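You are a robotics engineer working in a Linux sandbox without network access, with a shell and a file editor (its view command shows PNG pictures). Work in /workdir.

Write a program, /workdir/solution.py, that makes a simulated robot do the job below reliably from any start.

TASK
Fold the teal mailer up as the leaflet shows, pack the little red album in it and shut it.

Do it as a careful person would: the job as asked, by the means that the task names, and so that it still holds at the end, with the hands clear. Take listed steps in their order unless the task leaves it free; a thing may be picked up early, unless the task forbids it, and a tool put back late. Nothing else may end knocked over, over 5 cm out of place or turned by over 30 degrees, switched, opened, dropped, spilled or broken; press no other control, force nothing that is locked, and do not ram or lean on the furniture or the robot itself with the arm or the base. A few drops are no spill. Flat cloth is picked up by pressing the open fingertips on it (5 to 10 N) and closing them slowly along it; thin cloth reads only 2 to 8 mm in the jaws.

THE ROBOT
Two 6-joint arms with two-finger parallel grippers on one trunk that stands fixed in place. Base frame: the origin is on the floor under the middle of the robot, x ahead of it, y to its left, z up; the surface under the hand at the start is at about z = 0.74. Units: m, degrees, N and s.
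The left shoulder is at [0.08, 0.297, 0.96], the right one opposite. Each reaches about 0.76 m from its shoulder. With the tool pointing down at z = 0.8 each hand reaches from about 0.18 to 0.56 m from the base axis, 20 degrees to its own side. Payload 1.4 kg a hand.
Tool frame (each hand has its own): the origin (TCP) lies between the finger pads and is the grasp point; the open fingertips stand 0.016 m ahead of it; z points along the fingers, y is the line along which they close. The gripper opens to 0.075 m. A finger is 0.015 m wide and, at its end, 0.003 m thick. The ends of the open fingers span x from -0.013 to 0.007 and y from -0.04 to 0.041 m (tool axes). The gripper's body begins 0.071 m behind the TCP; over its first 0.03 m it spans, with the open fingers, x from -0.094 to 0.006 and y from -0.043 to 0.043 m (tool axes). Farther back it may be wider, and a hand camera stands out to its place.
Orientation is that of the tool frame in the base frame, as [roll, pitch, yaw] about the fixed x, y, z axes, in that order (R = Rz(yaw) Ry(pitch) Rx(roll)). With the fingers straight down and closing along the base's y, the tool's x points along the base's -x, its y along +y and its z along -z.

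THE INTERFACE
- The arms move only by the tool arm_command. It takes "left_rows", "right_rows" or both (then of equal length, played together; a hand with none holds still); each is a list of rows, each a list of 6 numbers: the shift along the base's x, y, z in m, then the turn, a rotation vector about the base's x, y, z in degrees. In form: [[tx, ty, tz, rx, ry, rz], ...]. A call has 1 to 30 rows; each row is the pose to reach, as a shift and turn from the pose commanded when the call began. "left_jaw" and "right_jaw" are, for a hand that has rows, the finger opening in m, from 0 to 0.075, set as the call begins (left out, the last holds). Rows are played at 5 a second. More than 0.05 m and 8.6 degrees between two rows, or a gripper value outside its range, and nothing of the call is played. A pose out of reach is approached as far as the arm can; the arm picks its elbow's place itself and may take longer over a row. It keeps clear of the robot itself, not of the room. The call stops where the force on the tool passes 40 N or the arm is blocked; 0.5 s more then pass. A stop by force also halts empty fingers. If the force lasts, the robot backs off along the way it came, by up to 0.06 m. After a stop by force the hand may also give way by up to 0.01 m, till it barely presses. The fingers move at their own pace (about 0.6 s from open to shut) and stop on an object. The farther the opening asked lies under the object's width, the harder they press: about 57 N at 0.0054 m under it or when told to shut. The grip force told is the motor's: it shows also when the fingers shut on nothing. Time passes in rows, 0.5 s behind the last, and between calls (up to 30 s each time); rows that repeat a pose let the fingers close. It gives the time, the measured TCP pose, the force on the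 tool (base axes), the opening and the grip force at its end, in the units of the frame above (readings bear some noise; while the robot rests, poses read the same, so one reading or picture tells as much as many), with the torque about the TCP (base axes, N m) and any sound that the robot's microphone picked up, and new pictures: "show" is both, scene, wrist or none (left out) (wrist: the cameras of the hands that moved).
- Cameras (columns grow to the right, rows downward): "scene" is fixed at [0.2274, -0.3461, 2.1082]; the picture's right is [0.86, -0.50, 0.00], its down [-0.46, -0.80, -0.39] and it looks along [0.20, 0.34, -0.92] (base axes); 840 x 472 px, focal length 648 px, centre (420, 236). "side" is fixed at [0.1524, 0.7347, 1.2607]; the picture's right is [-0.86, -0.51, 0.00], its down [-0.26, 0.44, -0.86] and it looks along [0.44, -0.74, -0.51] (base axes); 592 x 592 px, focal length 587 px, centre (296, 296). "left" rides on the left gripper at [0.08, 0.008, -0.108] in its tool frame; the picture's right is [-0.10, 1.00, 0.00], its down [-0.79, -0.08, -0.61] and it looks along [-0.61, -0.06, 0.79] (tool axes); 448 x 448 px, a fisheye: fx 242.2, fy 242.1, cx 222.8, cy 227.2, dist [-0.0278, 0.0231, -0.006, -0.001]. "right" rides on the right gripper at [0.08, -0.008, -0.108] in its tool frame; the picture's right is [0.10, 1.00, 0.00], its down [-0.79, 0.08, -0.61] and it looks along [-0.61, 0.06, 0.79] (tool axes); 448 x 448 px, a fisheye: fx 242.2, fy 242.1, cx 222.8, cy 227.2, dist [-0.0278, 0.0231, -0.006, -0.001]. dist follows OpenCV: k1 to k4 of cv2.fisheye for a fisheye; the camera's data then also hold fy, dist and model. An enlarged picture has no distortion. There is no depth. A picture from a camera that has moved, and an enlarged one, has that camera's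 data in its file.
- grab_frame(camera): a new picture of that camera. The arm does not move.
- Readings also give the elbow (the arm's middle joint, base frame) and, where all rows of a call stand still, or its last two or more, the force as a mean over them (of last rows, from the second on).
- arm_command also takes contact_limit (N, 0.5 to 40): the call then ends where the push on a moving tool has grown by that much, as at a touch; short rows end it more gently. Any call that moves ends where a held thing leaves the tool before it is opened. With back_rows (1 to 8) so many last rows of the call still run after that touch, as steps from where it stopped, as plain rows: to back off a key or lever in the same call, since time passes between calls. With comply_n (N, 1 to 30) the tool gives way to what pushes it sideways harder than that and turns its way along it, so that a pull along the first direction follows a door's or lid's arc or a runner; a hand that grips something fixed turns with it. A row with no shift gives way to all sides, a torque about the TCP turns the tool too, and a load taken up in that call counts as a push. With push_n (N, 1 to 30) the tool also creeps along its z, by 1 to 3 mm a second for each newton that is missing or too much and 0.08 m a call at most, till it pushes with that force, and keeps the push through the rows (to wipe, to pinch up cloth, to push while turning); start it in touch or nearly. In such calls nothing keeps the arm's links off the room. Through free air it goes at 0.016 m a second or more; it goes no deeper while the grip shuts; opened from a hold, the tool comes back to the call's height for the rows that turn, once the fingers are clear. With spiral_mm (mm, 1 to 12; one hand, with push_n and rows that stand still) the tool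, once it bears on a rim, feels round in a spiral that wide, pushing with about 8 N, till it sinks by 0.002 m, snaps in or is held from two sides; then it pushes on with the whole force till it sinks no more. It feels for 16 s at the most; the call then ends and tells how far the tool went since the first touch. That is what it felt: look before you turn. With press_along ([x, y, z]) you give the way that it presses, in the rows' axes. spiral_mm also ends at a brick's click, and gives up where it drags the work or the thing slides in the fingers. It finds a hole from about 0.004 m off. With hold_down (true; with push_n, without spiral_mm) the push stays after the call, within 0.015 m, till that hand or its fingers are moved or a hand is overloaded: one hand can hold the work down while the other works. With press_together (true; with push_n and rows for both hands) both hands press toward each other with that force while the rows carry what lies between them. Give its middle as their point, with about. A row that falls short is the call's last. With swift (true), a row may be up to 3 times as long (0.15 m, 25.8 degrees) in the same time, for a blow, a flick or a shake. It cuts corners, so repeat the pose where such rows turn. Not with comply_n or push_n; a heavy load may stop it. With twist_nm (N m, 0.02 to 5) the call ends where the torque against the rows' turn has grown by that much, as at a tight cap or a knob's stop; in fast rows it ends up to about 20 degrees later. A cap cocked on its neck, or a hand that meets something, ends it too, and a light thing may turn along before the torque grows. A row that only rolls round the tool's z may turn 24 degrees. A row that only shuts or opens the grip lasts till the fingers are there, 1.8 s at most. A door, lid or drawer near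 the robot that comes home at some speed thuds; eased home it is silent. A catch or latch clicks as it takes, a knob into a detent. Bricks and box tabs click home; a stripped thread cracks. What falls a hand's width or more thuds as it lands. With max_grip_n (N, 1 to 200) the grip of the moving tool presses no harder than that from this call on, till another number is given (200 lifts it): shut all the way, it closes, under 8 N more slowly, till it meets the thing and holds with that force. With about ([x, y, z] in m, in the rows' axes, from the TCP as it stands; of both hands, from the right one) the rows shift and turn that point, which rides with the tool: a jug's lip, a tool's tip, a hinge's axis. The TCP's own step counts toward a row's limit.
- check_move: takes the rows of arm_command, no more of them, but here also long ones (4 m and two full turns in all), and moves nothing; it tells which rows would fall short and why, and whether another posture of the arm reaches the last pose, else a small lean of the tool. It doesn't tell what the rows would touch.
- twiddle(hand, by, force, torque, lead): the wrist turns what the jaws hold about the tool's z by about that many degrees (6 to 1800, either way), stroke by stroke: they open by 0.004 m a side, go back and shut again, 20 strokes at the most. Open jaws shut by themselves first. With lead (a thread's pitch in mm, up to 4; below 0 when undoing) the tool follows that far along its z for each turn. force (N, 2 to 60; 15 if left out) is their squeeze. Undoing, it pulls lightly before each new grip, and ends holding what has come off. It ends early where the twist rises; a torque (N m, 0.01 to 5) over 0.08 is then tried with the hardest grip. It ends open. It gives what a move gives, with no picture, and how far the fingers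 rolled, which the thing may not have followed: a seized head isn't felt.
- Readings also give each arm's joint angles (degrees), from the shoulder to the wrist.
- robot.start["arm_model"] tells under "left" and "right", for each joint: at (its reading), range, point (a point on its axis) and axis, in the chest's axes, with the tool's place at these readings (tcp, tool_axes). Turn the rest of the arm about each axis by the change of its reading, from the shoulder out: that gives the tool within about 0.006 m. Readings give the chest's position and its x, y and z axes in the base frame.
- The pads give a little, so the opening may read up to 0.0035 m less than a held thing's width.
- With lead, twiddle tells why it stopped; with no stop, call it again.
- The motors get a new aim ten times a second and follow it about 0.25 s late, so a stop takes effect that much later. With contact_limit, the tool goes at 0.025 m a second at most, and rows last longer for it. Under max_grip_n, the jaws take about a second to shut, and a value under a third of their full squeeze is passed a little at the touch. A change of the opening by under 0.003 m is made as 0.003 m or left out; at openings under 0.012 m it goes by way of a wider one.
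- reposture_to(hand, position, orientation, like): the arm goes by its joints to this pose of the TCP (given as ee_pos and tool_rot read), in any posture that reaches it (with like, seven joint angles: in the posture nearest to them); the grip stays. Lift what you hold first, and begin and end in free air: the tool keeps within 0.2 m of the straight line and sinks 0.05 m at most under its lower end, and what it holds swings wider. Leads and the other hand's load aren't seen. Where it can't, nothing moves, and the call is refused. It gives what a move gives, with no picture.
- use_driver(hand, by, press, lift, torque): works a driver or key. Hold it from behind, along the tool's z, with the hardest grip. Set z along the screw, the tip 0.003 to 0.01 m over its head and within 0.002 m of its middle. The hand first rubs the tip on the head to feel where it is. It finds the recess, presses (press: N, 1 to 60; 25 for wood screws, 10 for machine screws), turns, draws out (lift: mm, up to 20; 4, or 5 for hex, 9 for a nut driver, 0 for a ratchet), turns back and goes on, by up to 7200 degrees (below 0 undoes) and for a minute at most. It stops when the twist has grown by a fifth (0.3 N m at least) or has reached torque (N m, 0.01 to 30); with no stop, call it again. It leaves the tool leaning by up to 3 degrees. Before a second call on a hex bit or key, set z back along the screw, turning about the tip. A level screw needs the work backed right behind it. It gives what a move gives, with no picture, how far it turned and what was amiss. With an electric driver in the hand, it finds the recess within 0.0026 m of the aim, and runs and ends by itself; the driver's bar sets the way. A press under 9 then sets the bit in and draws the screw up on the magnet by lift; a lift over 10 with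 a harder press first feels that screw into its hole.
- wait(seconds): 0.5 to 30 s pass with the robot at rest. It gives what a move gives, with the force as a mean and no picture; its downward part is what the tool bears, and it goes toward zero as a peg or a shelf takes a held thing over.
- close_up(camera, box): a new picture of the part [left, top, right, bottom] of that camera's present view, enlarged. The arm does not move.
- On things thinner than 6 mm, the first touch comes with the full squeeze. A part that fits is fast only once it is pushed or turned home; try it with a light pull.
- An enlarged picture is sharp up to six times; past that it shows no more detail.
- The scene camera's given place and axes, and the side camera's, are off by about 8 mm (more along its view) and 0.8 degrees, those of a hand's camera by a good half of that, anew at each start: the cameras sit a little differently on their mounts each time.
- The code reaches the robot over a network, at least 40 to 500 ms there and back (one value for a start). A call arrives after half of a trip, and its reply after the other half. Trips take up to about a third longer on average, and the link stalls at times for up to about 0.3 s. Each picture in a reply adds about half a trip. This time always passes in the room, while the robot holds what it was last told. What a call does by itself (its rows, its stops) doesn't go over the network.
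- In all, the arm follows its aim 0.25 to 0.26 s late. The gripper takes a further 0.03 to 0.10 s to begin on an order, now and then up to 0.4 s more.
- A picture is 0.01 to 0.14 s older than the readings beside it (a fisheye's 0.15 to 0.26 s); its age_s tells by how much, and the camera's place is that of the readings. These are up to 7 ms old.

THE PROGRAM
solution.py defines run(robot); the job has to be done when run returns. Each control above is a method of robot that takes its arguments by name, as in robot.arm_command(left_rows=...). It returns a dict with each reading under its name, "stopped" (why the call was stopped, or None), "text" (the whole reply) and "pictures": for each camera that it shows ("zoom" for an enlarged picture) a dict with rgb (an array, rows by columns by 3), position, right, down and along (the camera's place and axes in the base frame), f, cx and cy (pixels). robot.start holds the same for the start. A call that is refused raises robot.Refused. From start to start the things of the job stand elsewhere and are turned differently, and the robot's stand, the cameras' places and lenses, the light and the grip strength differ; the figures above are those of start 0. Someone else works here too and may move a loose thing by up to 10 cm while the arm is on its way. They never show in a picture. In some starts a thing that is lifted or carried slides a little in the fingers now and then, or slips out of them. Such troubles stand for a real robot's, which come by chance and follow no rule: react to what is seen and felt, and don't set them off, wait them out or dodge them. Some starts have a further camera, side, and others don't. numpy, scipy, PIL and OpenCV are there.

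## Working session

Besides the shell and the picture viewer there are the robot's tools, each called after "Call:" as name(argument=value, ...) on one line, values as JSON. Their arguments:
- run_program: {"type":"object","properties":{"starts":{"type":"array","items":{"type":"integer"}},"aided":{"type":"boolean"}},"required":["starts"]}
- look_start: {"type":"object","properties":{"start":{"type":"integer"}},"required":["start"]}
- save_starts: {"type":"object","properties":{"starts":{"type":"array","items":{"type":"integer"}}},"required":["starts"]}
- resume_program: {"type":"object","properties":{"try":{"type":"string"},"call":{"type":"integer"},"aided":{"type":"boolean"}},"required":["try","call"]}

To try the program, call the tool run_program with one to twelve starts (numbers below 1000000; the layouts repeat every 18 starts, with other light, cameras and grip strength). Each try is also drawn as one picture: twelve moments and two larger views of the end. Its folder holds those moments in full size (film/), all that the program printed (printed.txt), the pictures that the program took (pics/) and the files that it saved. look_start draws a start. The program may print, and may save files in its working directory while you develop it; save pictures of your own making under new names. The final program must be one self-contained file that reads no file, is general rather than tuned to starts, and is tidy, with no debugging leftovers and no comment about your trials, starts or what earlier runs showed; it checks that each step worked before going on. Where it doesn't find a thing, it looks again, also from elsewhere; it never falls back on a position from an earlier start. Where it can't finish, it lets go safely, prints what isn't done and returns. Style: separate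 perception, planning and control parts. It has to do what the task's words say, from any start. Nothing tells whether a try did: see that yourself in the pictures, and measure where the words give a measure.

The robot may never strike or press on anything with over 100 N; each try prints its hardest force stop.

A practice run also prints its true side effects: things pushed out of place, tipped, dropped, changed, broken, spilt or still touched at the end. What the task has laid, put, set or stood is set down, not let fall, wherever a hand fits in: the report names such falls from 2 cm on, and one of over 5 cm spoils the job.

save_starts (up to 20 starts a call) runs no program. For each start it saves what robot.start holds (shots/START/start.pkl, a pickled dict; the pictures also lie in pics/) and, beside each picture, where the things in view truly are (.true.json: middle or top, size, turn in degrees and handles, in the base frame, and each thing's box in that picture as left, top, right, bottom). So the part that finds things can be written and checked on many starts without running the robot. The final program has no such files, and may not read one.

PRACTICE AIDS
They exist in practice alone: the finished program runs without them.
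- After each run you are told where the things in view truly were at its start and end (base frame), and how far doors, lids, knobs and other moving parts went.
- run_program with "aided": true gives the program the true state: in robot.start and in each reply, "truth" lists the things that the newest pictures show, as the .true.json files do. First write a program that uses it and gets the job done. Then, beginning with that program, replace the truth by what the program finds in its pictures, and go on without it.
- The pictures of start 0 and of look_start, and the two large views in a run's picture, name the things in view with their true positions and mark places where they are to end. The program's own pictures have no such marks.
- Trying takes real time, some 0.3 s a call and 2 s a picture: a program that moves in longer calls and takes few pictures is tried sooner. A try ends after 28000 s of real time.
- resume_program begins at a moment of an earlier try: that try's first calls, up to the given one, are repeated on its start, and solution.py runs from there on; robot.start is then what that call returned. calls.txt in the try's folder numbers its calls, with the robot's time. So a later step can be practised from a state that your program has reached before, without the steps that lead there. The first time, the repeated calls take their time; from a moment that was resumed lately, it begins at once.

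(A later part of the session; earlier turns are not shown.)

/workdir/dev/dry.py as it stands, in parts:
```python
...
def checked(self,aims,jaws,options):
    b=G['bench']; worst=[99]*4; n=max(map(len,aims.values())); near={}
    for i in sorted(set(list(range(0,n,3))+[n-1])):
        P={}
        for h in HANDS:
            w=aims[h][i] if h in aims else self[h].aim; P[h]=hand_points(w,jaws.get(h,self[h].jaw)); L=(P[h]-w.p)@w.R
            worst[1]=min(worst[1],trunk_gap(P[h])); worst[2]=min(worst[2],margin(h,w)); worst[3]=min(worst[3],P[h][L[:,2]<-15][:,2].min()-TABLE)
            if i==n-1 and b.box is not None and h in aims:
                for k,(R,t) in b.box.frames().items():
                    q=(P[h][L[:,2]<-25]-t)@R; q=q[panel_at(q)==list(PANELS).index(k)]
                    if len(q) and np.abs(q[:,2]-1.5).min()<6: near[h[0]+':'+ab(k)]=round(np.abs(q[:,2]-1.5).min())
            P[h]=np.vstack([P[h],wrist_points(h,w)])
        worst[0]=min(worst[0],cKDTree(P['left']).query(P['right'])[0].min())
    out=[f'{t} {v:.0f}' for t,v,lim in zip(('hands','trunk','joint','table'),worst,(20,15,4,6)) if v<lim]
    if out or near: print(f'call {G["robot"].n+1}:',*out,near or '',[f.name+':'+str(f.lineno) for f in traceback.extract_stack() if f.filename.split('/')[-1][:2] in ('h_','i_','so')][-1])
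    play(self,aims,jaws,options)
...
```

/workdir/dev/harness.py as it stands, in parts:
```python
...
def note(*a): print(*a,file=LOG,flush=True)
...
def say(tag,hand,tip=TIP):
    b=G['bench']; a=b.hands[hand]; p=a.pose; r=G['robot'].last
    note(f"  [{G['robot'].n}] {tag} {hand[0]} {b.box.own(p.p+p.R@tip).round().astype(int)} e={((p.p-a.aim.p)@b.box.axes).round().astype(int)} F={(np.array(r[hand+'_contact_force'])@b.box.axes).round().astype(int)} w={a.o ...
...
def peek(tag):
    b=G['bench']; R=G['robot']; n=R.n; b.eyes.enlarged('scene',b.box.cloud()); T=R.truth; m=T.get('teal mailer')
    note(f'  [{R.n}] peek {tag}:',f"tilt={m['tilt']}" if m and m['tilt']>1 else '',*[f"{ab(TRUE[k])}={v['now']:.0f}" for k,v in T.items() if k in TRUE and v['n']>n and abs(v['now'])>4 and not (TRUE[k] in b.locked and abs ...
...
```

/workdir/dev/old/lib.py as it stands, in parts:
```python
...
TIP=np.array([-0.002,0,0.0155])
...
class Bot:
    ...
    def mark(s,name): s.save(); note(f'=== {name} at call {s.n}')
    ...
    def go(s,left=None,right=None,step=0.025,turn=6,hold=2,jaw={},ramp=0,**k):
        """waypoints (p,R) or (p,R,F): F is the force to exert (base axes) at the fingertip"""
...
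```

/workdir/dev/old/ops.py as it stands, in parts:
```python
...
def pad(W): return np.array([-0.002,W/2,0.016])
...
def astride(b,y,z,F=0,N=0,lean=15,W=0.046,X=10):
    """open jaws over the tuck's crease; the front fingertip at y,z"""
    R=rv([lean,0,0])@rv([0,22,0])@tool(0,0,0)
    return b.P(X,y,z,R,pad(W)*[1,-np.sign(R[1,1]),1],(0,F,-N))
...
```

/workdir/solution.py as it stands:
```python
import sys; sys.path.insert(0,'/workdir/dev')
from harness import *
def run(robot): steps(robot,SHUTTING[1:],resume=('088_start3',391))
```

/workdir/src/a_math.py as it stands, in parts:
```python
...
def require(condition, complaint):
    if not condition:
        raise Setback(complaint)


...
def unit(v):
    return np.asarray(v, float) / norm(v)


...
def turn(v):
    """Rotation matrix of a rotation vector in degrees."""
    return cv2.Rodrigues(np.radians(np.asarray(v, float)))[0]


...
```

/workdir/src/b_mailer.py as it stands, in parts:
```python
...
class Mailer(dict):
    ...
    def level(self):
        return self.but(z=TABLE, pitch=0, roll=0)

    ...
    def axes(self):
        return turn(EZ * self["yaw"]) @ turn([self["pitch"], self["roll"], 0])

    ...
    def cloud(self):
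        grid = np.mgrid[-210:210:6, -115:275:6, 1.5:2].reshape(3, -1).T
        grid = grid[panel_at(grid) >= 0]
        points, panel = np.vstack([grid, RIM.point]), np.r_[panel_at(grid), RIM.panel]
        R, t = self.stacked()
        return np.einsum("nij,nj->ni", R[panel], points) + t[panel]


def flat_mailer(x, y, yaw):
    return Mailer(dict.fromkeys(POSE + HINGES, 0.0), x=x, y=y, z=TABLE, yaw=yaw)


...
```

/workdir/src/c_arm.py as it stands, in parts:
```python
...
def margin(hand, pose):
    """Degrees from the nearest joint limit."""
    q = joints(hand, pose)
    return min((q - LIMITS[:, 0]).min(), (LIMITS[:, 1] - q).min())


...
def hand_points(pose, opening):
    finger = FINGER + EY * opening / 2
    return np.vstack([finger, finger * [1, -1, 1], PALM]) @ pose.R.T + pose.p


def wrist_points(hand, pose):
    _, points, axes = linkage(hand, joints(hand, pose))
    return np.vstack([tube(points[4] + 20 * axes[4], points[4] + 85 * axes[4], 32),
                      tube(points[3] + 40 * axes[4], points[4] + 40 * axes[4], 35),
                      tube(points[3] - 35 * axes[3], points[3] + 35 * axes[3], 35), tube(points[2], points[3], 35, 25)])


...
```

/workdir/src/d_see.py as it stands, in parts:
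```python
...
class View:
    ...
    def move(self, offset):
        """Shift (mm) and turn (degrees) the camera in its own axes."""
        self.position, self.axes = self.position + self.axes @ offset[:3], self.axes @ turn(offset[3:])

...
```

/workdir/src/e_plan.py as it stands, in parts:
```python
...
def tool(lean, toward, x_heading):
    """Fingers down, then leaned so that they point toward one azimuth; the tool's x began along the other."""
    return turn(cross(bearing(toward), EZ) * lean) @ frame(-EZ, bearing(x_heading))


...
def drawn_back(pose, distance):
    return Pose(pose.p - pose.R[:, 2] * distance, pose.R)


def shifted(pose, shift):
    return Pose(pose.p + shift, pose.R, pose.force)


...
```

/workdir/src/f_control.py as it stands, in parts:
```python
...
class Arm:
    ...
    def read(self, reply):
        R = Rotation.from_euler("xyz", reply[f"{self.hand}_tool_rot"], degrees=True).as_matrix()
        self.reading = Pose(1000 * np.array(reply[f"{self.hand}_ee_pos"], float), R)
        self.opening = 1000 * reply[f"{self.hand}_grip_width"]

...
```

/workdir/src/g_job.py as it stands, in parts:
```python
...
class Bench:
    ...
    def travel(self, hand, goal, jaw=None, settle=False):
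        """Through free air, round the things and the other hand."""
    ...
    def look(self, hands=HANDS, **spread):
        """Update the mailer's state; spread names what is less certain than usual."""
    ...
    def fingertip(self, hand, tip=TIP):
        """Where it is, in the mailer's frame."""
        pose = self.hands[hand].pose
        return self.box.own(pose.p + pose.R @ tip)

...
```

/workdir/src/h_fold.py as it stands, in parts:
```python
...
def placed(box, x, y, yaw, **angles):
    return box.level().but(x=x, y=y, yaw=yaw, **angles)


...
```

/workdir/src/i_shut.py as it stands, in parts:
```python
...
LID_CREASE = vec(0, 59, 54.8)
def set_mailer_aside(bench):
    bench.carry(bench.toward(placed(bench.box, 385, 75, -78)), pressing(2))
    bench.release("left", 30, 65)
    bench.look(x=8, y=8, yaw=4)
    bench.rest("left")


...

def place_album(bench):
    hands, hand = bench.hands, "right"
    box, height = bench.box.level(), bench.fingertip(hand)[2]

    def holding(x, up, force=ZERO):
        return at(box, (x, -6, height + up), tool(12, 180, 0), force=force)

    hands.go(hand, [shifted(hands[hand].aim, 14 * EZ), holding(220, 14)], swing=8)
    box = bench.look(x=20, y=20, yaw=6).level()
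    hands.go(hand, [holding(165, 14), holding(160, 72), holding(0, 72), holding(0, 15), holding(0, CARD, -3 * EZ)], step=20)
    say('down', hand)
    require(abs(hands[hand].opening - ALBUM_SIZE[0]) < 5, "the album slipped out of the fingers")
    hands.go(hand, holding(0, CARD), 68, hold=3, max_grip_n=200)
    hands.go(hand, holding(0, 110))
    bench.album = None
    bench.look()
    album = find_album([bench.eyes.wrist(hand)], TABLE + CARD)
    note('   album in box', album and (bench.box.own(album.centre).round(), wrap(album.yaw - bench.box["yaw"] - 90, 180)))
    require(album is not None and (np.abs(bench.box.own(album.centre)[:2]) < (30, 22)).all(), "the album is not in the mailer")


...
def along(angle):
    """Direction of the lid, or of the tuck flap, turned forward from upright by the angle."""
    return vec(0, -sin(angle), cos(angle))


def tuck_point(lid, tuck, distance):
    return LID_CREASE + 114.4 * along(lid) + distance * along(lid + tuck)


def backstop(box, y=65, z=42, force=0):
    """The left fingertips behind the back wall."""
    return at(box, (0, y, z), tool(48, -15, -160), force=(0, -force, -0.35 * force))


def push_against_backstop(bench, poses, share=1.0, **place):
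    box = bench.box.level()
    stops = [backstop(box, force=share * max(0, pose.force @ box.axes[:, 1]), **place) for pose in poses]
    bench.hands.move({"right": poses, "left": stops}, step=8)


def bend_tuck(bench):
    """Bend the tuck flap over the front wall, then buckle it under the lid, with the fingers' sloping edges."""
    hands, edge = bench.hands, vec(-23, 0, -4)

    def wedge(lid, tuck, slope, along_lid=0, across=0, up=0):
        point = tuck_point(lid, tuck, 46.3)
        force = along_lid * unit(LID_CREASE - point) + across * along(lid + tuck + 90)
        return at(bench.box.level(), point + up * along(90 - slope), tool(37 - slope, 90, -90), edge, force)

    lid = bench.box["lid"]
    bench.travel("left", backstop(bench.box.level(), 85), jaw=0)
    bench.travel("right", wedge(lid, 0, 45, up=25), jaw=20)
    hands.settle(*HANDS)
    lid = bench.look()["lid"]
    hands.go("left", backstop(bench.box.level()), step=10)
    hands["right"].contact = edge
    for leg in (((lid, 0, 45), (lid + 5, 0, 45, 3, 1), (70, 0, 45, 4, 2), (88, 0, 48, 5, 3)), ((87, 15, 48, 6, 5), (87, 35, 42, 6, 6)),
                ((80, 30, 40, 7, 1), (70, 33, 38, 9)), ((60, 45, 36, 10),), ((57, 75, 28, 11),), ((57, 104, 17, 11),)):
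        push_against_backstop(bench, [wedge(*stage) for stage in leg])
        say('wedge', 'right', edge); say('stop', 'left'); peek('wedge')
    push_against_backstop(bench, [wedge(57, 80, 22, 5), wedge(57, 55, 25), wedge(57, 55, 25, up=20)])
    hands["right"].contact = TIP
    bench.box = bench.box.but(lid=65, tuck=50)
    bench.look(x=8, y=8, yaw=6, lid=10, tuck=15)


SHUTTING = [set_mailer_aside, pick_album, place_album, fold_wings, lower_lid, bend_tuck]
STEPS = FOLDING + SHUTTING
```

```bash
cd /workdir; cat > /tmp/e1.py <<'E'
import sys; sys.path.insert(0,'/workdir/src')
from i_shut import *
import itertools
res=[]
for (x,y),yaw,lean,X,head in itertools.product(((385,75),(385,110),(370,140)),(-78,-90,-100),(15,25,35),(10,),(0,-15,-25,15)):
    box=flat_mailer(x,y,yaw).but(dict.fromkeys(HINGES,90.),lid=0,tuck=0).but({'left wing':0,'right wing':0}); tree=cKDTree(box.cloud()); out=[]
    for z in (78,55,30,9):
        P=at(box,(X,-10,z),tool(lean,180+head,head)); W=wrist_points('right',P); d=tree.query(W)[0]; H=hand_points(P,68)
        out.append((round(margin('right',P)),round(d.min()),round(tree.query(H[(H-P.p)@P.R[:,2]<-30])[0].min())))
    res.append((tuple(np.min(out,0)),x,y,yaw,lean,X,head,box.own(vec(500,-130,0))[:2].round()))
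for r in sorted(res,key=lambda r:-min(r[0][0],r[0][1],3*r[0][2]))[:16]: print(*r)
E
python /tmp/e1.py | sed 's/np.int64//g'
```

```text
((71), (11), (3)) 385 75 -90 35 10 -15 [205. 115.]
((68), (22), (3)) 385 75 -100 35 10 -15 [182. 149.]
((71), (14), (3)) 385 110 -90 35 10 -15 [240. 115.]
((73), (24), (3)) 385 110 -100 35 10 -15 [216. 155.]
((67), (16), (3)) 370 140 -90 35 10 -15 [270. 130.]
((68), (27), (3)) 370 140 -100 35 10 -15 [243. 175.]
((59), (8), (2)) 385 75 -90 25 10 -25 [205. 115.]
((60), (18), (2)) 385 75 -100 25 10 -25 [182. 149.]
((55), (10), (2)) 385 110 -90 25 10 -25 [240. 115.]
((56), (20), (2)) 385 110 -100 25 10 -25 [216. 155.]
((62), (6), (3)) 370 140 -78 35 10 -15 [291.  71.]
((51), (13), (2)) 370 140 -90 25 10 -25 [270. 130.]
((24), (6), (7)) 370 140 -100 15 10 0 [243. 175.]
((48), (6), (5)) 370 140 -100 25 10 0 [243. 175.]
((51), (25), (2)) 370 140 -100 25 10 -25 [243. 175.]
((65), (6), (3)) 370 140 -100 35 10 0 [243. 175.]
```

```bash
cd /workdir; cat > /tmp/e1.py <<'E'
import sys; sys.path.insert(0,'/workdir/src')
from i_shut import *
import itertools
for (x,y),yaw,lean,tilt in itertools.product(((385,90),),(-80,-90),(12,22),(6,9,12)):
    box=flat_mailer(x,y,yaw).but(dict.fromkeys(HINGES,90.),lid=0,tuck=0).but({'left wing':0,'right wing':0}); tree=cKDTree(box.cloud()); out=[]
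    for z in (78,55,30,9):
        P=at(box,(8,2,z),turn(tilt*EX)@tool(lean,180,0)); W=wrist_points('right',P); d=tree.query(W)[0]; H=hand_points(P,66)
        out.append((round(margin('right',P)),round(d.min()),round(tree.query(H[(H-P.p)@P.R[:,2]<-30])[0].min())))
    print(np.min(out,0),yaw,lean,tilt,box.own(vec(500,-130,0))[:2].round())
E
python /tmp/e1.py | sed 's/np.int64//g'
```

```text
[35  4  2] -80 12 6 [237.  75.]
[40  4  2] -80 12 9 [237.  75.]
[45 14  4] -80 12 12 [237.  75.]
[48  2  2] -80 22 6 [237.  75.]
[52  3  1] -80 22 9 [237.  75.]
[57 13  2] -80 22 12 [237.  75.]
[35  3  2] -90 12 6 [220. 115.]
[40 12  2] -90 12 9 [220. 115.]
[44 22  4] -90 12 12 [220. 115.]
[51  1  2] -90 22 6 [220. 115.]
[55 10  1] -90 22 9 [220. 115.]
[58 20  2] -90 22 12 [220. 115.]
```

```bash
cd /workdir; python - <<'E'
p='src/i_shut.py'; s=open(p).read()
s=s.replace("placed(bench.box, 385, 75, -78)","placed(bench.box, 385, 90, -89)")
old=s[s.index("def place_album"):s.index("    bench.album = None")]
new='''def place_album(bench):
    """The hand leans back from the upright lid, so the album is set down by its front edge first."""
    hands, hand = bench.hands, "right"
    x, y, height = bench.fingertip(hand)

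    def holding(x, y, up, force=ZERO):
        return at(bench.box.level(), (x, y, height + up), turn(12 * EX) @ tool(12, 180, 0), force=force)

    hands.go(hand, [shifted(hands[hand].aim, 14 * EZ), holding(x, y, 18)], swing=8)
    bench.look(x=20, y=20, yaw=6)
    hands.go(hand, [holding(205, 55, 18), holding(165, 5, 74), holding(5, 5, 74), holding(5, 5, 22)], step=25, hold=0)
    hands.go(hand, [holding(5, 5, 8), holding(5, 5, 8, -3 * EZ)], step=8)
    say('down', hand)
    require(abs(hands[hand].opening - ALBUM_SIZE[0]) < 5, "the album slipped out of the fingers")
    hands.go(hand, holding(5, 5, 7), 66, hold=3, max_grip_n=200)
    hands.go(hand, [drawn_back(hands[hand].aim, 80), holding(40, -20, 120)])
'''
s=s.replace(old,new); open(p,'w').write(s)
p='dev/dry.py'; s=open(p).read()
s=s.replace("            P[h]=np.vstack([P[h],wrist_points(h,w)])\n","""            if b.box is not None and (dw:=cKDTree(b.box.cloud()).query(wrist_points(h,w))[0].min())<15: near[h[0]+':wrist']=round(dw)
            P[h]=np.vstack([P[h],wrist_points(h,w)])
""")
open(p,'w').write(s)
E
sed -i "s/SHUTTING\[1:\],resume=('088_start3',391)/SHUTTING,resume=('087_start3',383)/" solution.py;  python dev/dry.py 3 1 | grep -v "r:t"
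```

```text
=== bend_tuck done at call 502
call 416: {'r:f': 6} place_album:62
call 440: hands 14  fold_wings:89
call 442: hands 16  fold_wings:91
call 470: joint -3  lower_lid:112
calls 502 11s
```

Call:
resume_program(try="087_start3", call=383, aided=true)

```text
start 3: the program ran to its end; ended at 782 s after 134 calls; force stops 0; side effects: swap box front is still touched; swap box flap is still touched; picture: runs/090_start3/film.png
truly, at the start (base frame, m): teal mailer middle [0.402, 0.168, 0.741], turned -118.0 degrees; little red album middle [0.428, -0.156, 0.751], turned 89.0 degrees; teal mailer inside top [0.405, 0.166, 0.743], turned -118.0 degrees; teal mailer front wall middle [0.327, 0.208, 0.741], turned to 0.0 degrees (shut 90.0, open 0.0); teal mailer right inner wall middle [0.316, 0.01, 0.741], turned to 0.0 degrees (shut 90.0, open 0.0); teal mailer left front ear middle [0.383, 0.31, 0.741], turned to -0.0 degrees (shut 90.0, open 0.0); teal mailer right wall top middle [0.33, 0.036, 0.741], turned to 0.0 degrees (shut 90.0, open 0.0); teal mailer left outer wall middle [0.459, 0.273, 0.741], turned to -0.0 degrees (shut 90.0, open 0.0); teal mailer right outer wall middle [0.344, 0.062, 0.741], turned to -0.0 degrees (shut 90.0, open 0.0); teal mailer left wall top middle [0.473, 0.3, 0.741], turned to 0.0 degrees (shut 90.0, open 0.0); teal mailer right front ear middle [0.272, 0.106, 0.741], turned to -0.0 degrees (shut 90.0, open 0.0); teal mailer back wall middle [0.477, 0.127, 0.741], turned to -0.0 degrees (shut 90.0, open 0.0); teal mailer left inner wall middle [0.487, 0.325, 0.741], turned to 0.0 degrees (shut 90.0, open 0.0); teal mailer right back ear middle [0.42, 0.026, 0.741], turned to 0.0 degrees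 (shut 90.0, open 0.0); teal mailer left back ear middle [0.531, 0.23, 0.741], turned to 0.0 degrees (shut 90.0, open 0.0); teal mailer right lid wing middle [0.504, -0.003, 0.741], turned to 0.0 degrees (shut 90.0, open 0.0)
truly, at the end (base frame, m): teal mailer middle [0.331, -0.058, 0.775], turned -44.0 degrees; little red album middle [0.366, -0.049, 0.768], turned -134.0 degrees; teal mailer front wall middle [0.308, -0.083, 0.83], turned to 90.0 degrees (shut 90.0, open 0.0); teal mailer tuck flap middle [0.37, -0.018, 0.892], turned to 106.6 degrees (shut 90.0, open 0.0); teal mailer left inner wall middle [0.279, 0.012, 0.797], turned to 92.1 degrees (shut 90.0, open 0.0); teal mailer left wall top middle [0.287, 0.026, 0.818], turned to 87.1 degrees (shut 90.0, open 0.0); teal mailer lid middle [0.385, -0.002, 0.842], turned to 35.4 degrees (shut 90.0, open 0.0); teal mailer left outer wall middle [0.274, 0.017, 0.797], turned to 89.4 degrees (shut 90.0, open 0.0); teal mailer back wall middle [0.375, -0.012, 0.763], turned to 89.6 degrees (shut 90.0, open 0.0); teal mailer left lid wing middle [0.311, 0.043, 0.843], turned to 83.4 degrees (shut 90.0, open 0.0); teal mailer left back ear middle [0.295, 0.034, 0.777], turned to 89.5 degrees (shut 90.0, open 0.0); teal mailer right inner wall middle [0.404, -0.107, 0.797], turned to 90.5 degrees (shut 90.0, open 0.0); teal mailer right wall top middle [0.417, -0.099, 0.818], turned to 88.7 degrees (shut 90.0, open 0.0); teal mailer right outer wall middle [0.409, -0.112, 0.797], turned to 89.4 degrees (shut 90.0, open 0.0); teal mailer right lid wing middle [0.433, -0.074, 0.843], turned to 83.0 degrees (shut 90.0, open 0.0); mailer leaflet middle [0.856, 0.155, 0.873], turned -92.0 degrees
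truly, parts that move: teal mailer front wall turns from 90 (shut) to 0 (open) degrees: 0 at the start, 0 to 91 on the way, 90 at the end; teal mailer right inner wall turns from 90 (shut) to 0 (open) degrees: 0 at the start, 0 to 90.5 on the way, 90.5 at the end; teal mailer left front ear turns from 90 (shut) to 0 (open) degrees: -0 at the start, -0 to 90 on the way, 89.5 at the end; teal mailer right wall top turns from 90 (shut) to 0 (open) degrees: 0 at the start, 0 to 88.8 on the way, 88.7 at the end; teal mailer left outer wall turns from 90 (shut) to 0 (open) degrees: -0 at the start, -0 to 90.5 on the way, 89.4 at the end; teal mailer right outer wall turns from 90 (shut) to 0 (open) degrees: -0 at the start, -0 to 89.5 on the way, 89.4 at the end; teal mailer left wall top turns from 90 (shut) to 0 (open) degrees: 0 at the start, 0 to 88.5 on the way, 87.1 at the end; teal mailer right front ear turns from 90 (shut) to 0 (open) degrees: -0 at the start, -0 to 89.5 on the way, 89.5 at the end
```

```bash
cd /workdir; ALL=1 python dev/n.py
```

```text
## start3
[390] [382 86] -90 n908 | f=89 b=89
=== set_mailer_aside 391
[393] album (([608., -178., 751.]), 81) (([-5.5, -3.1]), -1)
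[399] album (([609., -177., 751.]), 82) (([-4.5, -1.5]), 0)
[405] album (([502., -130., 751.]), -91) (([-4.6, -0.1]), -1)
[410] album (([501., -132., 751.]), -90) (([-5.6, -1.5]), 0)
[416] album r [215 124 12] e=[-1 3 4] F=[-2 1 4] w=55.4
=== pick_album 416
[421] [382 86] -90 n685 | f=89 b=89
[423] down r [6 4 18] e=[1 -1 -1] F=[0 1 4] w=55.4
[429] [379 97] -90 n624 | f=89 b=89
album in box (([6., 7., 13.]), (-1.8643144276330332))
=== place_album 430
[436] [380 97] -90 n859 | dxy=[2 1] f=89 b=89
[444] [380 97] -91 z2 n792 | dxy=[2 1] f=89 b=89
grips l:-111,192,-48 r:111,192,-132
[449] [449 1] -91 n693 | dxy=[2 1] f=89 b=89
grips l:-111,193,-48 r:112,192,-132
[451] peek twisted: rw=96 lw=95 f=89 b=92 l=15
[453] peek swung: rw=98 lw=94 f=89 b=91 l=38
[458] [453 -1] -91 p2 n309 | dxy=[6 -1] rw=93(-4) lw=91 f=89(+3) b=91 l=38(-4)
grips l:-112,191,-48 r:114,192,-132
=== fold_wings 458
[464] [451 1] -90 n432 | dxy=[4 1] rw=85 lw=90 f=89 b=91 l=38
[472] [450 2] -90 n531 | dxy=[3 2] rw=85 lw=90 f=89 b=91 l=38
[482] [450 0] -91 n585 | dxy=[2 0] rw=85 lw=85(+3) f=90 b=91 l=38
grips r:50,256,-113
[484] peek lid down: rw=88 lw=88 f=90 b=91 l=84 t=-17
[491] [406 0] -60 n773 | dxy=[2 1] rw=88 lw=88 f=90 b=91 l=53 t=-6
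=== lower_lid 491
[499] [406 -1] -60 n600 | dxy=[2 0] rw=88 lw=88 f=90 b=91 l=53 t=-6
[501] wedge r [1 -102 59] e=[1 -1 -1] F=[1 -4 2] w=20.2
[501] stop l [-1 63 40] e=[-1 -2 -2] F=[1 6 -2] w=0.0
[502] peek wedge: rw=89 lw=89 f=90 b=91 l=88
[503] wedge r [3 -95 35] e=[3 -1 -1] F=[0 -7 0] w=20.2
[503] stop l [-2 60 39] e=[-2 -5 -3] F=[3 10 1] w=0.0
[504] peek wedge: rw=89 lw=89 f=91 b=91 l=87 t=31
[505] wedge r [1 -87 83] e=[1 7 -1] F=[-1 -7 0] w=20.2
[505] stop l [-5 58 38] e=[-4 -7 -4] F=[1 9 0] w=0.0
[506] peek wedge: rw=88 lw=88 f=91 b=91 l=81 t=20
[507] wedge r [0 -82 98] e=[1 3 -2] F=[0 -9 0] w=20.0
[507] stop l [-4 59 38] e=[-4 -6 -4] F=[1 10 1] w=0.0
[508] peek wedge: tilt=4 rw=88 lw=88 f=91 b=91 l=78 t=20
[509] wedge r [-1 -51 98] e=[0 21 9] F=[1 -6 3] w=20.2
[509] stop l [-5 54 37] e=[-5 -10 -5] F=[2 10 2] w=0.0
[510] peek wedge: tilt=5 rw=88 lw=88 f=91 b=90 l=61 t=96
[511] wedge r [-3 -23 110] e=[-3 31 34] F=[2 -9 9] w=20.0
[511] stop l [-6 63 35] e=[-6 -3 -7] F=[0 12 -2] w=0.0
[512] peek wedge: tilt=16 rw=88 lw=88 f=91 b=90 l=59 t=123
[517] [361 -32] -45 n135 | dxy=[37 31] tilt=35 rw=83(+5) lw=83 f=90(-7) b=90 l=35(-21) t=107(-57)
=== bend_tuck 517
```

```bash
cd /workdir; ls dev/old; grep -n "^def " dev/old/ops.py | sed -n 30,80p | cut -c1-60 | tr '\n' ' '; grep -rn -i -l "clamp" dev runs/*/ --include=*.py 2>/dev/null | head; ls runs/075*/ | head -20
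```

```text
box.py
cal1.py
cal2.py
cal3.py
dry.py
geom.py
kin.py
lag.py
lib.py
ops.py
plan.py
rect.py
rect2.py
rect3.py
rect4.py
survey.py
t.py
157:def seat(b,h,Y=-10): 161:def hold_side(b,h): 164:def album(b): 166:def slide_album(b,to): 176:def pack(b): 184:def lid_axes(l): c,s=cs(l); return np.array([0,59,54.8]) 185:def wing_pinch(b,h,w,l=0,U=28,V=80,g=42,back=0,F=(0,0,0) 188:def twist(b,end=38): 196:def rim(b,h,F=12): 199:def tuck_push(b,t,l,s,F=0,x=0): 202:def tuck_in(b,l0,l=56): 212:def wedge(b,l,t,tb,W,s,X=45,lean=20,F=(0,0,0)): 216:def on_lid(b,h,l,V,X,up=0,F=0,R=None): 218:def shut(b,l): 231:def lid_clamp(b,h,l,V=68,X=62,U=1.5,g=55,W=0,back=0,up=1 235:def wing_arc(b,h,w,s,W,l=0,**k): return lid_clamp(b,h,l, 236:def jway(b,h,w,bulge=(0,0,0),n=10): 239:def tuck_pinch(b,t,l,s=32,X=50,g=38,back=0): 242:def twist1(b,l=4): 248:def fold_tuck(b,l=4): 257:def paddle(b,h,l,X,U=27,V=80,F=0,down=0,up=0): 259:def paddles(b,l=0,end=62): 267:def tuck_at(b,l,t,s=34,F=0,up=0,X=0,R=None): 271:def spine(b,up=0,F=(0,0)): 273:def tuck_roll(b,l0): 287:def lid_down(b,end=80): 295:def tuck_edge(b,l,t,th,F=0,N=0,a=20,up=0): 299:def backstop(b,y=65,z=42,F=0): return b.P(0,y,z,tool(45, 300:def squeeze(b,ws): 302:def tuck_paddle(b): 308:def tuck_fold(b,l0): 317:def tuck_enter(b): 332:def press_lid(b): 338:def travel(b,h,goal,want=0.025,jaw=None): 375:def tuck_enter2(b): 386:def astride(b,y,z,F=0,N=0,lean=15,W=0.046,X=10): 390:def tuck_enter3(b): 402:def tuck_enter4(b): 412:def tuck_home(b): 420:def corner(b,l,t,F=0,N=0,lean=22,W=0.034,X=8,off=(0,0)): 424:def tuck_enter5(b): dev/old/ops.py
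runs/056_start14/solution.py
runs/057_start14/solution.py
runs/058_start14/solution.py
calls.txt
film
film.png
log.pkl
notes.txt
pics
printed.txt
solution.py
```

```bash
cd /workdir; sed -n 338,385p dev/old/ops.py | cut -c1-260
```

```text
def travel(b,h,goal,want=0.025,jaw=None):
    """a way through free air from the present pose to goal"""
    o=OTHER[h]; w=max(b.jaw[h],jaw or 0)
    card=np.vstack(list(box.cloud(b.shape).values()))/1000@b.M.T+b.c
    T=cKDTree(card); To=cKDTree(geom.hand_points(o,*b.des[o],b.jaw[o])[::2])
    (p0,R0),(p1,R1)=b.des[h],goal[:2]; q0,q1=ik(h,p0,R0),ik(h,p1,R1); v=logR(R1@R0.T); ts=np.linspace(0,1,13)[1:]
    def way(x,joint):
        out=[]
        for t in ts:
            s=np.clip((t-x[6])/(1-x[6]-x[7]),0,1)
            R=fk(h,q0+(q1-q0)*s)[1] if joint else rv(v*s)@R0
            tip=(p0+R0@TIP)*(1-t)+(p1+R1@TIP)*t+x[:3]*np.interp(t,[0,.25,.75,1],[0,1,0,0])+x[3:6]*np.interp(t,[0,.25,.75,1],[0,0,1,0])
            out.append((tip-R@TIP,R))
        return out
    def cost(x,joint,best):
        c=(np.linalg.norm(x[:3])+np.linalg.norm(x[3:6]))*3; q=q0
        for p,R in way(x,joint)[:-1]:
            m=margin(h,p,R)
            if m<0: return 1e3-m
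            q2=ik(h,p,R); c+=max(0,np.abs(q2-q).max()-25)/10; q=q2
            P=geom.hand_points(h,p,R,w)[::3]
            d=[T.query(P,distance_upper_bound=want)[0].min(),To.query(P,distance_upper_bound=want+0.012)[0].min()-0.012,P[:,2].min()-0.735,geom.platform_gap(P[:-100]),m/250]
            c+=sum(10*max(0,1-e/want)**2 for e in d)
            if c>best: break
        return c
    rng=np.random.default_rng(0); best=(1e9,None,None)
    for joint in (0,1):
        for up in (0,0.05,0.1):
            x=np.array([0,0,up,0,0,up,0.1,0.1]); c=cost(x,joint,best[0])
            if c<best[0]: best=(c,x,joint)
    for i in range(150):
        if best[0]<0.8: break
        x=best[1]+rng.normal(size=8)*([0.03]*6+[0.1]*2)*(rng.random(8)<0.5); x[6:]=np.clip(x[6:],0,0.4); joint=best[2] if rng.random()<0.85 else 1-best[2]
        c=cost(x,joint,best[0])
        if c<best[0]: best=(c,x,joint)
    note(f'    travel {h} cost {best[0]:.1f}')
    return b.do(h,way(*best[1:]),jaw=jaw,step=0.03,turn=8,hold=0)
def tuck_enter2(b):
    h='right'; l=ang(b,'lid'); t=ang(b,'tuck flap'); R=rv([0,15,0])@tool(40,90,-30)
    T=lambda l,t,F=0,s=30,**k:tuck_at(b,l,t,s,F,R=R,**k)
    b.shape.update(l=l,tf=t); b.do(h,b.P(0,-125,95,R)); travel(b,h,T(l,t,up=18),jaw=0.0); b.do('left',backstop(b,67)); b.settle(h)
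    def push(*ws):
        b.go(right=[T(*w) for w in ws],left=[backstop(b,F=0.7*w[2]*cs(180-w[0]-w[1])[0]) for w in ws],step=0.008); b.say('tip',h); b.say('stop','left'); b.look((0,-20,80),130,('side',))
    push((l,t,0),(l+6,t+15,2),(58,100,3.5))
    push((62,114,4))
    push((70,114,4))
    push((80,108,3.5)); b.mark('tuck in')
    b.go(right=[T(77,100,0,up=5),T(70,100,0,up=25)],left=backstop(b,70)); b.look((0,-20,80),130); b.mailer(); b.mark('tuck released'); b.shape.update(l=70,tf=100)
```

```bash
cd /workdir; python - <<'E'
p='src/i_shut.py'; s=open(p).read()
s=s.replace(", ((57, 75, 28, 11),), ((57, 104, 17, 11),)):",", ((57, 75, 28, 10),)):").replace("def push_against_backstop(bench, poses, share=1.0, **place):","def push_against_backstop(bench, poses, jaws=(), share=0.8, **options):")
s=s.replace("""force=share * max(0, pose.force @ box.axes[:, 1]), **place) for pose in poses]
    bench.hands.move({"right": poses, "left": stops}, step=8)""","""force=share * max(0, pose.force @ box.axes[:, 1])) for pose in poses]
    bench.hands.move({"right": poses, "left": stops}, jaws, step=8, **options)""")
s=s.replace("def backstop(box, y=65, z=42, force=0):","def backstop(box, y=65, z=47, force=0):")
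s=s.replace("[wedge(57, 80, 22, 5), wedge(57, 55, 25), wedge(57, 55, 25, up=20)]","[wedge(57, 70, 28, 4), wedge(57, 50, 28), wedge(57, 50, 28, up=25)]")
s=s.replace("SHUTTING = [set","""def astride(box, lid, tuck, reach=32, up=0, push=0, down=0):
    \"\"\"The pose and the opening with one fingertip on the lid and one on the tuck flap, each that far from their crease.\"\"\"
    half, inward = 90 - tuck / 2, along(lid + 90 + tuck / 2)
    point = tuck_point(lid, tuck, 0) + (reach * cos(half) - up) * inward
    force = -push * along(lid) + down * along(lid + 90)
    return at(box, point, turn((lid + tuck / 2 - 90) * EX) @ tool(0, 0, 0), force=force), 2 * reach * sin(half) + CARD / cos(half)


def enter_tuck(bench):
    hands, box = bench.hands, bench.box.level()
    pose, opening = astride(box, box["lid"], box["tuck"], up=30)
    bench.travel("right", pose, jaw=opening, settle=True)
    box = bench.look().level()
    hands.go("left", backstop(box), step=10)
    lid, tuck = box["lid"], box["tuck"]
    for stage in ((lid, tuck, 32, 0, 0, 0), (lid, tuck + 12, 32, 0, 2, 1), (60, 80, 32, 0, 3.5, 0.5), (60, 95, 32, 0, 4.5, 0), (60, 108, 32, 0, 4.5, 0), (60, 118, 32, 0, 4, 0)):
        pose, opening = astride(box, *stage)
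        push_against_backstop(bench, [pose], {"right": opening})
        note('   want', np.round(stage[:2]), box.own(pose.p + pose.R @ TIP).round(), round(opening)); say('astride', 'right'); say('stop', 'left'); peek('astride')
    mark('squeezed')
    for stage in ((67, 118, 32, 0, 3, 0.7), (73, 115, 32, 0, 3, 1)):
        pose, opening = astride(box, *stage)
        push_against_backstop(bench, [pose])
        say('astride', 'right'); say('stop', 'left'); peek('astride')


SHUTTING = [set""").replace("lower_lid, bend_tuck]","lower_lid, bend_tuck, enter_tuck]")
open(p,'w').write(s)
E
sed -i "s/SHUTTING,resume=('087_start3',383)/SHUTTING[5:],resume=('090_start3',491)/" solution.py;  python dev/dry.py 3 1 | grep -v "r:t"
```

```text
=== enter_tuck done at call 535
calls 535 3s
```

Call:
resume_program(try="090_start3", call=491, aided=true)

```text
start 3: the program ran to its end; ended at 807 s after 50 calls; force stops 0; side effects: swap box back is still touched; swap box flap is still touched; picture: runs/091_start3/film.png
truly, at the start (base frame, m): teal mailer middle [0.402, 0.168, 0.741], turned -118.0 degrees; little red album middle [0.428, -0.156, 0.751], turned 89.0 degrees; teal mailer inside top [0.405, 0.166, 0.743], turned -118.0 degrees; teal mailer front wall middle [0.327, 0.208, 0.741], turned to 0.0 degrees (shut 90.0, open 0.0); teal mailer right inner wall middle [0.316, 0.01, 0.741], turned to 0.0 degrees (shut 90.0, open 0.0); teal mailer left front ear middle [0.383, 0.31, 0.741], turned to -0.0 degrees (shut 90.0, open 0.0); teal mailer right wall top middle [0.33, 0.036, 0.741], turned to 0.0 degrees (shut 90.0, open 0.0); teal mailer left outer wall middle [0.459, 0.273, 0.741], turned to -0.0 degrees (shut 90.0, open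 0.0); teal mailer right outer wall middle [0.344, 0.062, 0.741], turned to -0.0 degrees (shut 90.0, open 0.0); teal mailer left wall top middle [0.473, 0.3, 0.741], turned to 0.0 degrees (shut 90.0, open 0.0); teal mailer right front ear middle [0.272, 0.106, 0.741], turned to -0.0 degrees (shut 90.0, open 0.0); teal mailer back wall middle [0.477, 0.127, 0.741], turned to -0.0 degrees (shut 90.0, open 0.0); teal mailer left inner wall middle [0.487, 0.325, 0.741], turned to 0.0 degrees (shut 90.0, open 0.0); teal mailer right back ear middle [0.42, 0.026, 0.741], turned to 0.0 degrees (shut 90.0, open 0.0); teal mailer left back ear middle [0.531, 0.23, 0.741], turned to 0.0 degrees (shut 90.0, open 0.0); teal mailer right lid wing middle [0.504, -0.003, 0.741], turned to 0.0 degrees (shut 90.0, open 0.0)
truly, at the end (base frame, m): teal mailer middle [0.41, 0.002, 0.741], turned -55.0 degrees; little red album middle [0.424, -0.01, 0.754], turned -147.0 degrees; teal mailer back wall middle [0.458, 0.036, 0.768], turned to 90.9 degrees (shut 90.0, open 0.0); teal mailer tuck flap middle [0.355, -0.037, 0.783], turned to 65.7 degrees (shut 90.0, open 0.0); teal mailer front wall middle [0.363, -0.031, 0.768], turned to 91.3 degrees (shut 90.0, open 0.0); teal mailer lid middle [0.411, 0.003, 0.799], turned to 84.7 degrees (shut 90.0, open 0.0); teal mailer left lid wing middle [0.361, 0.068, 0.78], turned to 88.5 degrees (shut 90.0, open 0.0); teal mailer left wall top middle [0.358, 0.076, 0.795], turned to 87.1 degrees (shut 90.0, open 0.0); teal mailer left inner wall middle [0.36, 0.073, 0.769], turned to 92.1 degrees (shut 90.0, open 0.0); teal mailer right lid wing middle [0.456, -0.066, 0.78], turned to 88.5 degrees (shut 90.0, open 0.0); teal mailer right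 wall top middle [0.462, -0.072, 0.795], turned to 88.7 degrees (shut 90.0, open 0.0); teal mailer left outer wall middle [0.356, 0.079, 0.768], turned to 89.5 degrees (shut 90.0, open 0.0); teal mailer right inner wall middle [0.46, -0.068, 0.769], turned to 90.5 degrees (shut 90.0, open 0.0); teal mailer right outer wall middle [0.464, -0.074, 0.768], turned to 89.5 degrees (shut 90.0, open 0.0); mailer leaflet middle [0.856, 0.155, 0.873], turned -92.0 degrees
truly, parts that move: teal mailer front wall turns from 90 (shut) to 0 (open) degrees: 0 at the start, 0 to 91.5 on the way, 91.3 at the end; teal mailer right inner wall turns from 90 (shut) to 0 (open) degrees: 0 at the start, 0 to 90.5 on the way, 90.5 at the end; teal mailer left front ear turns from 90 (shut) to 0 (open) degrees: -0 at the start, -0 to 90 on the way, 89.5 at the end; teal mailer right wall top turns from 90 (shut) to 0 (open) degrees: 0 at the start, 0 to 88.8 on the way, 88.7 at the end; teal mailer left outer wall turns from 90 (shut) to 0 (open) degrees: -0 at the start, -0 to 90.5 on the way, 89.5 at the end; teal mailer right outer wall turns from 90 (shut) to 0 (open) degrees: -0 at the start, -0 to 89.5 on the way, 89.5 at the end; teal mailer left wall top turns from 90 (shut) to 0 (open) degrees: 0 at the start, 0 to 88.5 on the way, 87.1 at the end; teal mailer right front ear turns from 90 (shut) to 0 (open) degrees: -0 at the start, -0 to 89.5 on the way, 89.5 at the end
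```

```bash
cd /workdir; ALL=1 python dev/n.py | sed -E 's/ (rw|lw)=8[0-9]//g; s/ f=(89|90|91)//; s/ b=(89|90|91)//'
```

```text
## start3
[500] [406 -1] -59 n502 | dxy=[2 0] t=-6 l=53
[502] wedge r [1 -101 59] e=[1 1 -2] F=[0 -5 3] w=20.2
[502] stop l [-2 63 44] e=[-2 -2 -2] F=[1 5 0] w=0.0
[503] peek wedge: l=88
[504] wedge r [2 -90 34] e=[2 5 -3] F=[0 -5 0] w=20.0
[504] stop l [-2 61 44] e=[-2 -4 -3] F=[0 9 1] w=0.0
[505] peek wedge: t=39 l=87 f=92
[506] wedge r [0 -80 85] e=[0 14 -1] F=[1 -6 0] w=20.2
[506] stop l [-4 62 43] e=[-3 -3 -3] F=[0 9 1] w=0.0
[507] peek wedge: tilt=2 t=34 l=77
[508] wedge r [-1 -76 99] e=[0 8 -2] F=[-1 -8 0] w=20.0
[508] stop l [-4 62 43] e=[-4 -3 -4] F=[0 9 1] w=0.0
[509] peek wedge: tilt=4 t=35 l=73
[510] wedge r [-1 -49 94] e=[-1 22 6] F=[0 -4 2] w=20.2
[510] stop l [-4 61 42] e=[-3 -4 -4] F=[1 9 0] w=0.0
[511] peek wedge: tilt=3 t=93 l=61
[516] [404 -3] -57 n495 | dxy=[2 2] t=47 l=60
=== bend_tuck 516
[524] [406 -4] -57 n459 | dxy=[4 0] t=47(+3) l=60
want [58. 48.] [-0. -40. 102.] 66
[526] astride r [1 -42 102] e=[1 -2 0] F=[0 0 1] w=65.5
[526] stop l [-2 65 44] e=[-2 0 -3] F=[2 2 0] w=0.0
[527] peek astride: t=47 l=60
want [58. 60.] [0. -39. 99.] 62
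[528] astride r [2 -35 94] e=[2 4 -5] F=[0 3 0] w=61.6
[528] stop l [-2 62 44] e=[-2 -3 -3] F=[1 2 -2] w=0.0
[529] peek astride: t=47 l=66
want [60 80] [-0. -37. 92.] 54
[530] astride r [4 -39 91] e=[3 -2 0] F=[-1 0 3] w=53.8
[530] stop l [-2 61 44] e=[-2 -4 -3] F=[0 3 -1] w=0.0
[531] peek astride: t=55 l=68
want [60 95] [-0. -33. 89.] 47
[532] astride r [4 -40 90] e=[4 -7 1] F=[0 -1 1] w=48.1
[532] stop l [-2 61 44] e=[-2 -4 -3] F=[1 4 -1] w=0.0
[533] peek astride: t=61 l=69
want [60 108] [-0. -30. 88.] 41
[534] astride r [5 -43 86] e=[4 -13 -2] F=[0 -2 1] w=41.4
[534] stop l [-2 62 43] e=[-2 -3 -3] F=[1 4 0] w=0.0
[535] peek astride: t=66 l=71
want [60 118] [-0. -27. 88.] 36
[536] astride r [6 -45 82] e=[5 -17 -5] F=[-1 -2 1] w=36.7
[536] stop l [-2 63 44] e=[-2 -2 -3] F=[0 3 0] w=0.0
[537] peek astride: t=68 l=73
=== squeezed 537
[538] astride r [6 -48 69] e=[5 -18 -7] F=[0 -1 0] w=36.5
[538] stop l [-2 64 44] e=[-2 -1 -3] F=[2 3 -1] w=0.0
[539] peek astride: t=65 l=80
[540] astride r [6 -49 60] e=[6 -15 -7] F=[0 -4 5] w=36.5
[540] stop l [-2 65 43] e=[-2 -1 -3] F=[0 4 0] w=0.0
[541] peek astride: t=66 l=85
=== enter_tuck 541
```

```bash
cd /workdir; sed -n 267,270p dev/old/ops.py; python - <<'E'
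p='src/i_shut.py'; s=open(p).read()
old=s[s.index("def astride("):s.index("SHUTTING = [set")]
new='''def astride(box, lid, tuck, lean, opening, push=0, down=0, reach=35, up=0):
    """Open jaws over the tuck flap's crease, with the front fingertip on the flap, pushing toward the lid's hinge."""
    point = tuck_point(lid, tuck, reach) - (up + CARD / 2) * along(lid + tuck + 90)
    force = push * unit(LID_CREASE - point) + down * along(lid + 90)
    return at(box, point, turn(lean * EX) @ tool(0, 0, 0), pad(opening), force)


def enter_tuck(bench):
    hands, box = bench.hands, bench.box.level()
    bench.travel("right", astride(box, box["lid"], box["tuck"], 30, 56, up=20), jaw=56, settle=True)
    box = bench.look().level()
    hands.go("left", backstop(box), step=10)
    lid, tuck = box["lid"], box["tuck"]
    for stage in ((lid, tuck, 30, 56), (lid - 4, tuck + 18, 30, 56, 3), (57, 88, 30, 56, 5), (57, 100, 30, 56, 5.5), (58, 110, 28, 46, 5.5), (60, 120, 28, 36, 4.5)):
        pose, opening = astride(box, *stage), stage[3]
        push_against_backstop(bench, [pose], {"right": opening})
        note('   want', np.round(stage[:2])); say('astride', 'right', pad(opening)); say('stop', 'left'); peek('astride')
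    mark('squeezed')
    for stage in ((67, 118, 30, 36, 4, 0.7), (73, 115, 30, 36, 3.5, 1)):
        push_against_backstop(bench, [astride(box, *stage, reach=30)])
        say('astride', 'right', pad(36)); say('stop', 'left'); peek('astride')


'''
s=s.replace(old,new); open(p,'w').write(s)
E
sed -i "s/SHUTTING\[5:\],resume=('090_start3',491)/SHUTTING[6:],resume=('091_start3',516)/" solution.py;  python dev/dry.py 3 1 | grep -v "r:t"
cat > dev/t.sh <<'E'
#!/bin/bash
ALL=1 python /workdir/dev/n.py "$@" | sed -E 's/ (rw|lw)=8[0-9]//g; s/ f=(89|90|91)//; s/ b=(89|90|91)//; s/ w=0.0//' | awk '/\] (stop|peek) /{sub(/^\[[0-9]+\] /,""); sub(/peek [a-z]*:/,"=>"); sub(/stop l \[[^]]*\]/,"L"); printf " | %s",$0; next}{printf "\n%s",$0}END{print ""}'
E
chmod +x dev/t.sh
```

```text
def tuck_at(b,l,t,s=34,F=0,up=0,X=0,R=None):
    o,v,n=lid_axes(l); d=v*cs(t)[0]+n*cs(t)[1]; m=-v*cs(t)[1]+n*cs(t)[0]
    return b.P(*(o+114.4*v+s*d-(3.5+up)*m+[X,0,0]),tool(61,102,5) if R is None else R,F=F*m)
CLOSED=dict(llw=88,rlw=88,fw=90,bw=90,lfe=90,rfe=90,lbe=90,rbe=90,low=90,row=90,lwt=90,rwt=90,liw=90,riw=90)
=== enter_tuck done at call 538
calls 538 1s
```

Call:
resume_program(try="091_start3", call=516, aided=true)

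```text
start 3: the program ran to its end; ended at 805 s after 25 calls; force stops 0; side effects: swap box lid is still touched; picture: runs/092_start3/film.png
truly, at the start (base frame, m): teal mailer middle [0.402, 0.168, 0.741], turned -118.0 degrees; little red album middle [0.428, -0.156, 0.751], turned 89.0 degrees; teal mailer inside top [0.405, 0.166, 0.743], turned -118.0 degrees; teal mailer front wall middle [0.327, 0.208, 0.741], turned to 0.0 degrees (shut 90.0, open 0.0); teal mailer right inner wall middle [0.316, 0.01, 0.741], turned to 0.0 degrees (shut 90.0, open 0.0); teal mailer left front ear middle [0.383, 0.31, 0.741], turned to -0.0 degrees (shut 90.0, open 0.0); teal mailer right wall top middle [0.33, 0.036, 0.741], turned to 0.0 degrees (shut 90.0, open 0.0); teal mailer left outer wall middle [0.459, 0.273, 0.741], turned to -0.0 degrees (shut 90.0, open 0.0); teal mailer right outer wall middle [0.344, 0.062, 0.741], turned to -0.0 degrees (shut 90.0, open 0.0); teal mailer left wall top middle [0.473, 0.3, 0.741], turned to 0.0 degrees (shut 90.0, open 0.0); teal mailer right front ear middle [0.272, 0.106, 0.741], turned to -0.0 degrees (shut 90.0, open 0.0); teal mailer back wall middle [0.477, 0.127, 0.741], turned to -0.0 degrees (shut 90.0, open 0.0); teal mailer left inner wall middle [0.487, 0.325, 0.741], turned to 0.0 degrees (shut 90.0, open 0.0); teal mailer right back ear middle [0.42, 0.026, 0.741], turned to 0.0 degrees (shut 90.0, open 0.0); teal mailer left back ear middle [0.531, 0.23, 0.741], turned to 0.0 degrees (shut 90.0, open 0.0); teal mailer right lid wing middle [0.504, -0.003, 0.741], turned to 0.0 degrees (shut 90.0, open 0.0)
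truly, at the end (base frame, m): teal mailer middle [0.391, -0.009, 0.741], turned -52.0 degrees; teal mailer back wall middle [0.437, 0.028, 0.768], turned to 90.5 degrees (shut 90.0, open 0.0); teal mailer lid middle [0.393, -0.007, 0.808], turned to 75.9 degrees (shut 90.0, open 0.0); teal mailer tuck flap middle [0.334, -0.053, 0.809], turned to 47.2 degrees (shut 90.0, open 0.0); teal mailer front wall middle [0.345, -0.045, 0.768], turned to 90.6 degrees (shut 90.0, open 0.0); teal mailer right lid wing middle [0.439, -0.076, 0.79], turned to 88.3 degrees (shut 90.0, open 0.0); teal mailer right wall top middle [0.447, -0.08, 0.795], turned to 88.7 degrees (shut 90.0, open 0.0); teal mailer left lid wing middle [0.338, 0.054, 0.79], turned to 88.3 degrees (shut 90.0, open 0.0); teal mailer left inner wall middle [0.338, 0.059, 0.769], turned to 92.1 degrees (shut 90.0, open 0.0); teal mailer left wall top middle [0.335, 0.062, 0.795], turned to 87.1 degrees (shut 90.0, open 0.0); teal mailer left outer wall middle [0.333, 0.065, 0.768], turned to 89.5 degrees (shut 90.0, open 0.0); teal mailer right inner wall middle [0.444, -0.077, 0.769], turned to 90.5 degrees (shut 90.0, open 0.0); teal mailer right outer wall middle [0.449, -0.082, 0.768], turned to 89.5 degrees (shut 90.0, open 0.0); teal mailer right front ear middle [0.421, -0.1, 0.766], turned to 89.5 degrees (shut 90.0, open 0.0); mailer leaflet middle [0.856, 0.155, 0.873], turned -92.0 degrees
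truly, parts that move: teal mailer front wall turns from 90 (shut) to 0 (open) degrees: 0 at the start, 0 to 91.5 on the way, 90.6 at the end; teal mailer right inner wall turns from 90 (shut) to 0 (open) degrees: 0 at the start, 0 to 90.5 on the way, 90.5 at the end; teal mailer left front ear turns from 90 (shut) to 0 (open) degrees: -0 at the start, -0 to -0 on the way, -0 at the end; teal mailer right wall top turns from 90 (shut) to 0 (open) degrees: 0 at the start, 0 to 88.8 on the way, 88.7 at the end; teal mailer left outer wall turns from 90 (shut) to 0 (open) degrees: -0 at the start, -0 to 89.5 on the way, 89.5 at the end; teal mailer right outer wall turns from 90 (shut) to 0 (open) degrees: -0 at the start, -0 to 89.5 on the way, 89.5 at the end; teal mailer left wall top turns from 90 (shut) to 0 (open) degrees: 0 at the start, 0 to 87.1 on the way, 87.1 at the end; teal mailer right front ear turns from 90 (shut) to 0 (open) degrees: -0 at the start, -0 to 89.5 on the way, 89.5 at the end
```

```bash
cd /workdir; dev/t.sh
```

```text
## start3
[524] [405 -3] -57 n482 | dxy=[3 1] t=47 l=60(+3)
want [59. 48.]
[526] astride r [2 -76 105] e=[2 -3 -1] F=[-1 -1 1] w=56.2 | L e=[-1 0 -3] F=[2 2 -1] | => t=47 l=60
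want [55. 66.]
[528] astride r [0 -56 109] e=[0 7 5] F=[1 -2 0] w=56.2 | L e=[-2 -6 -4] F=[1 1 -1] | => t=47 l=60
want [57 88]
[530] astride r [1 -59 91] e=[0 -1 2] F=[0 -4 2] w=56.3 | L e=[-3 -8 -5] F=[1 4 0] | => t=49 l=70
want [57 100]
[532] astride r [2 -54 87] e=[2 -2 1] F=[0 -6 2] w=56.3 | L e=[-4 -5 -5] F=[2 4 0] | => t=48 l=73
want [58 110]
[534] astride r [-4 -20 98] e=[-3 23 18] F=[0 -2 0] w=46.3 | L e=[-7 -21 -7] F=[1 2 -1] | => t=47 l=73
want [60 120]
[536] astride r [-3 -19 91] e=[-2 20 15] F=[0 -1 1] w=36.4 | L e=[-8 -21 -7] F=[2 3 -1] | => t=47 l=73
=== squeezed 537
[538] astride r [1 -29 81] e=[2 14 12] F=[-1 2 -1] w=36.4 | L e=[-8 -20 -7] F=[1 0 -2] | => t=47 l=73
[540] astride r [1 -27 73] e=[1 18 15] F=[1 0 3] w=36.2 | L e=[-8 -20 -7] F=[2 0 -1] | => t=47 l=76
=== enter_tuck 541
```

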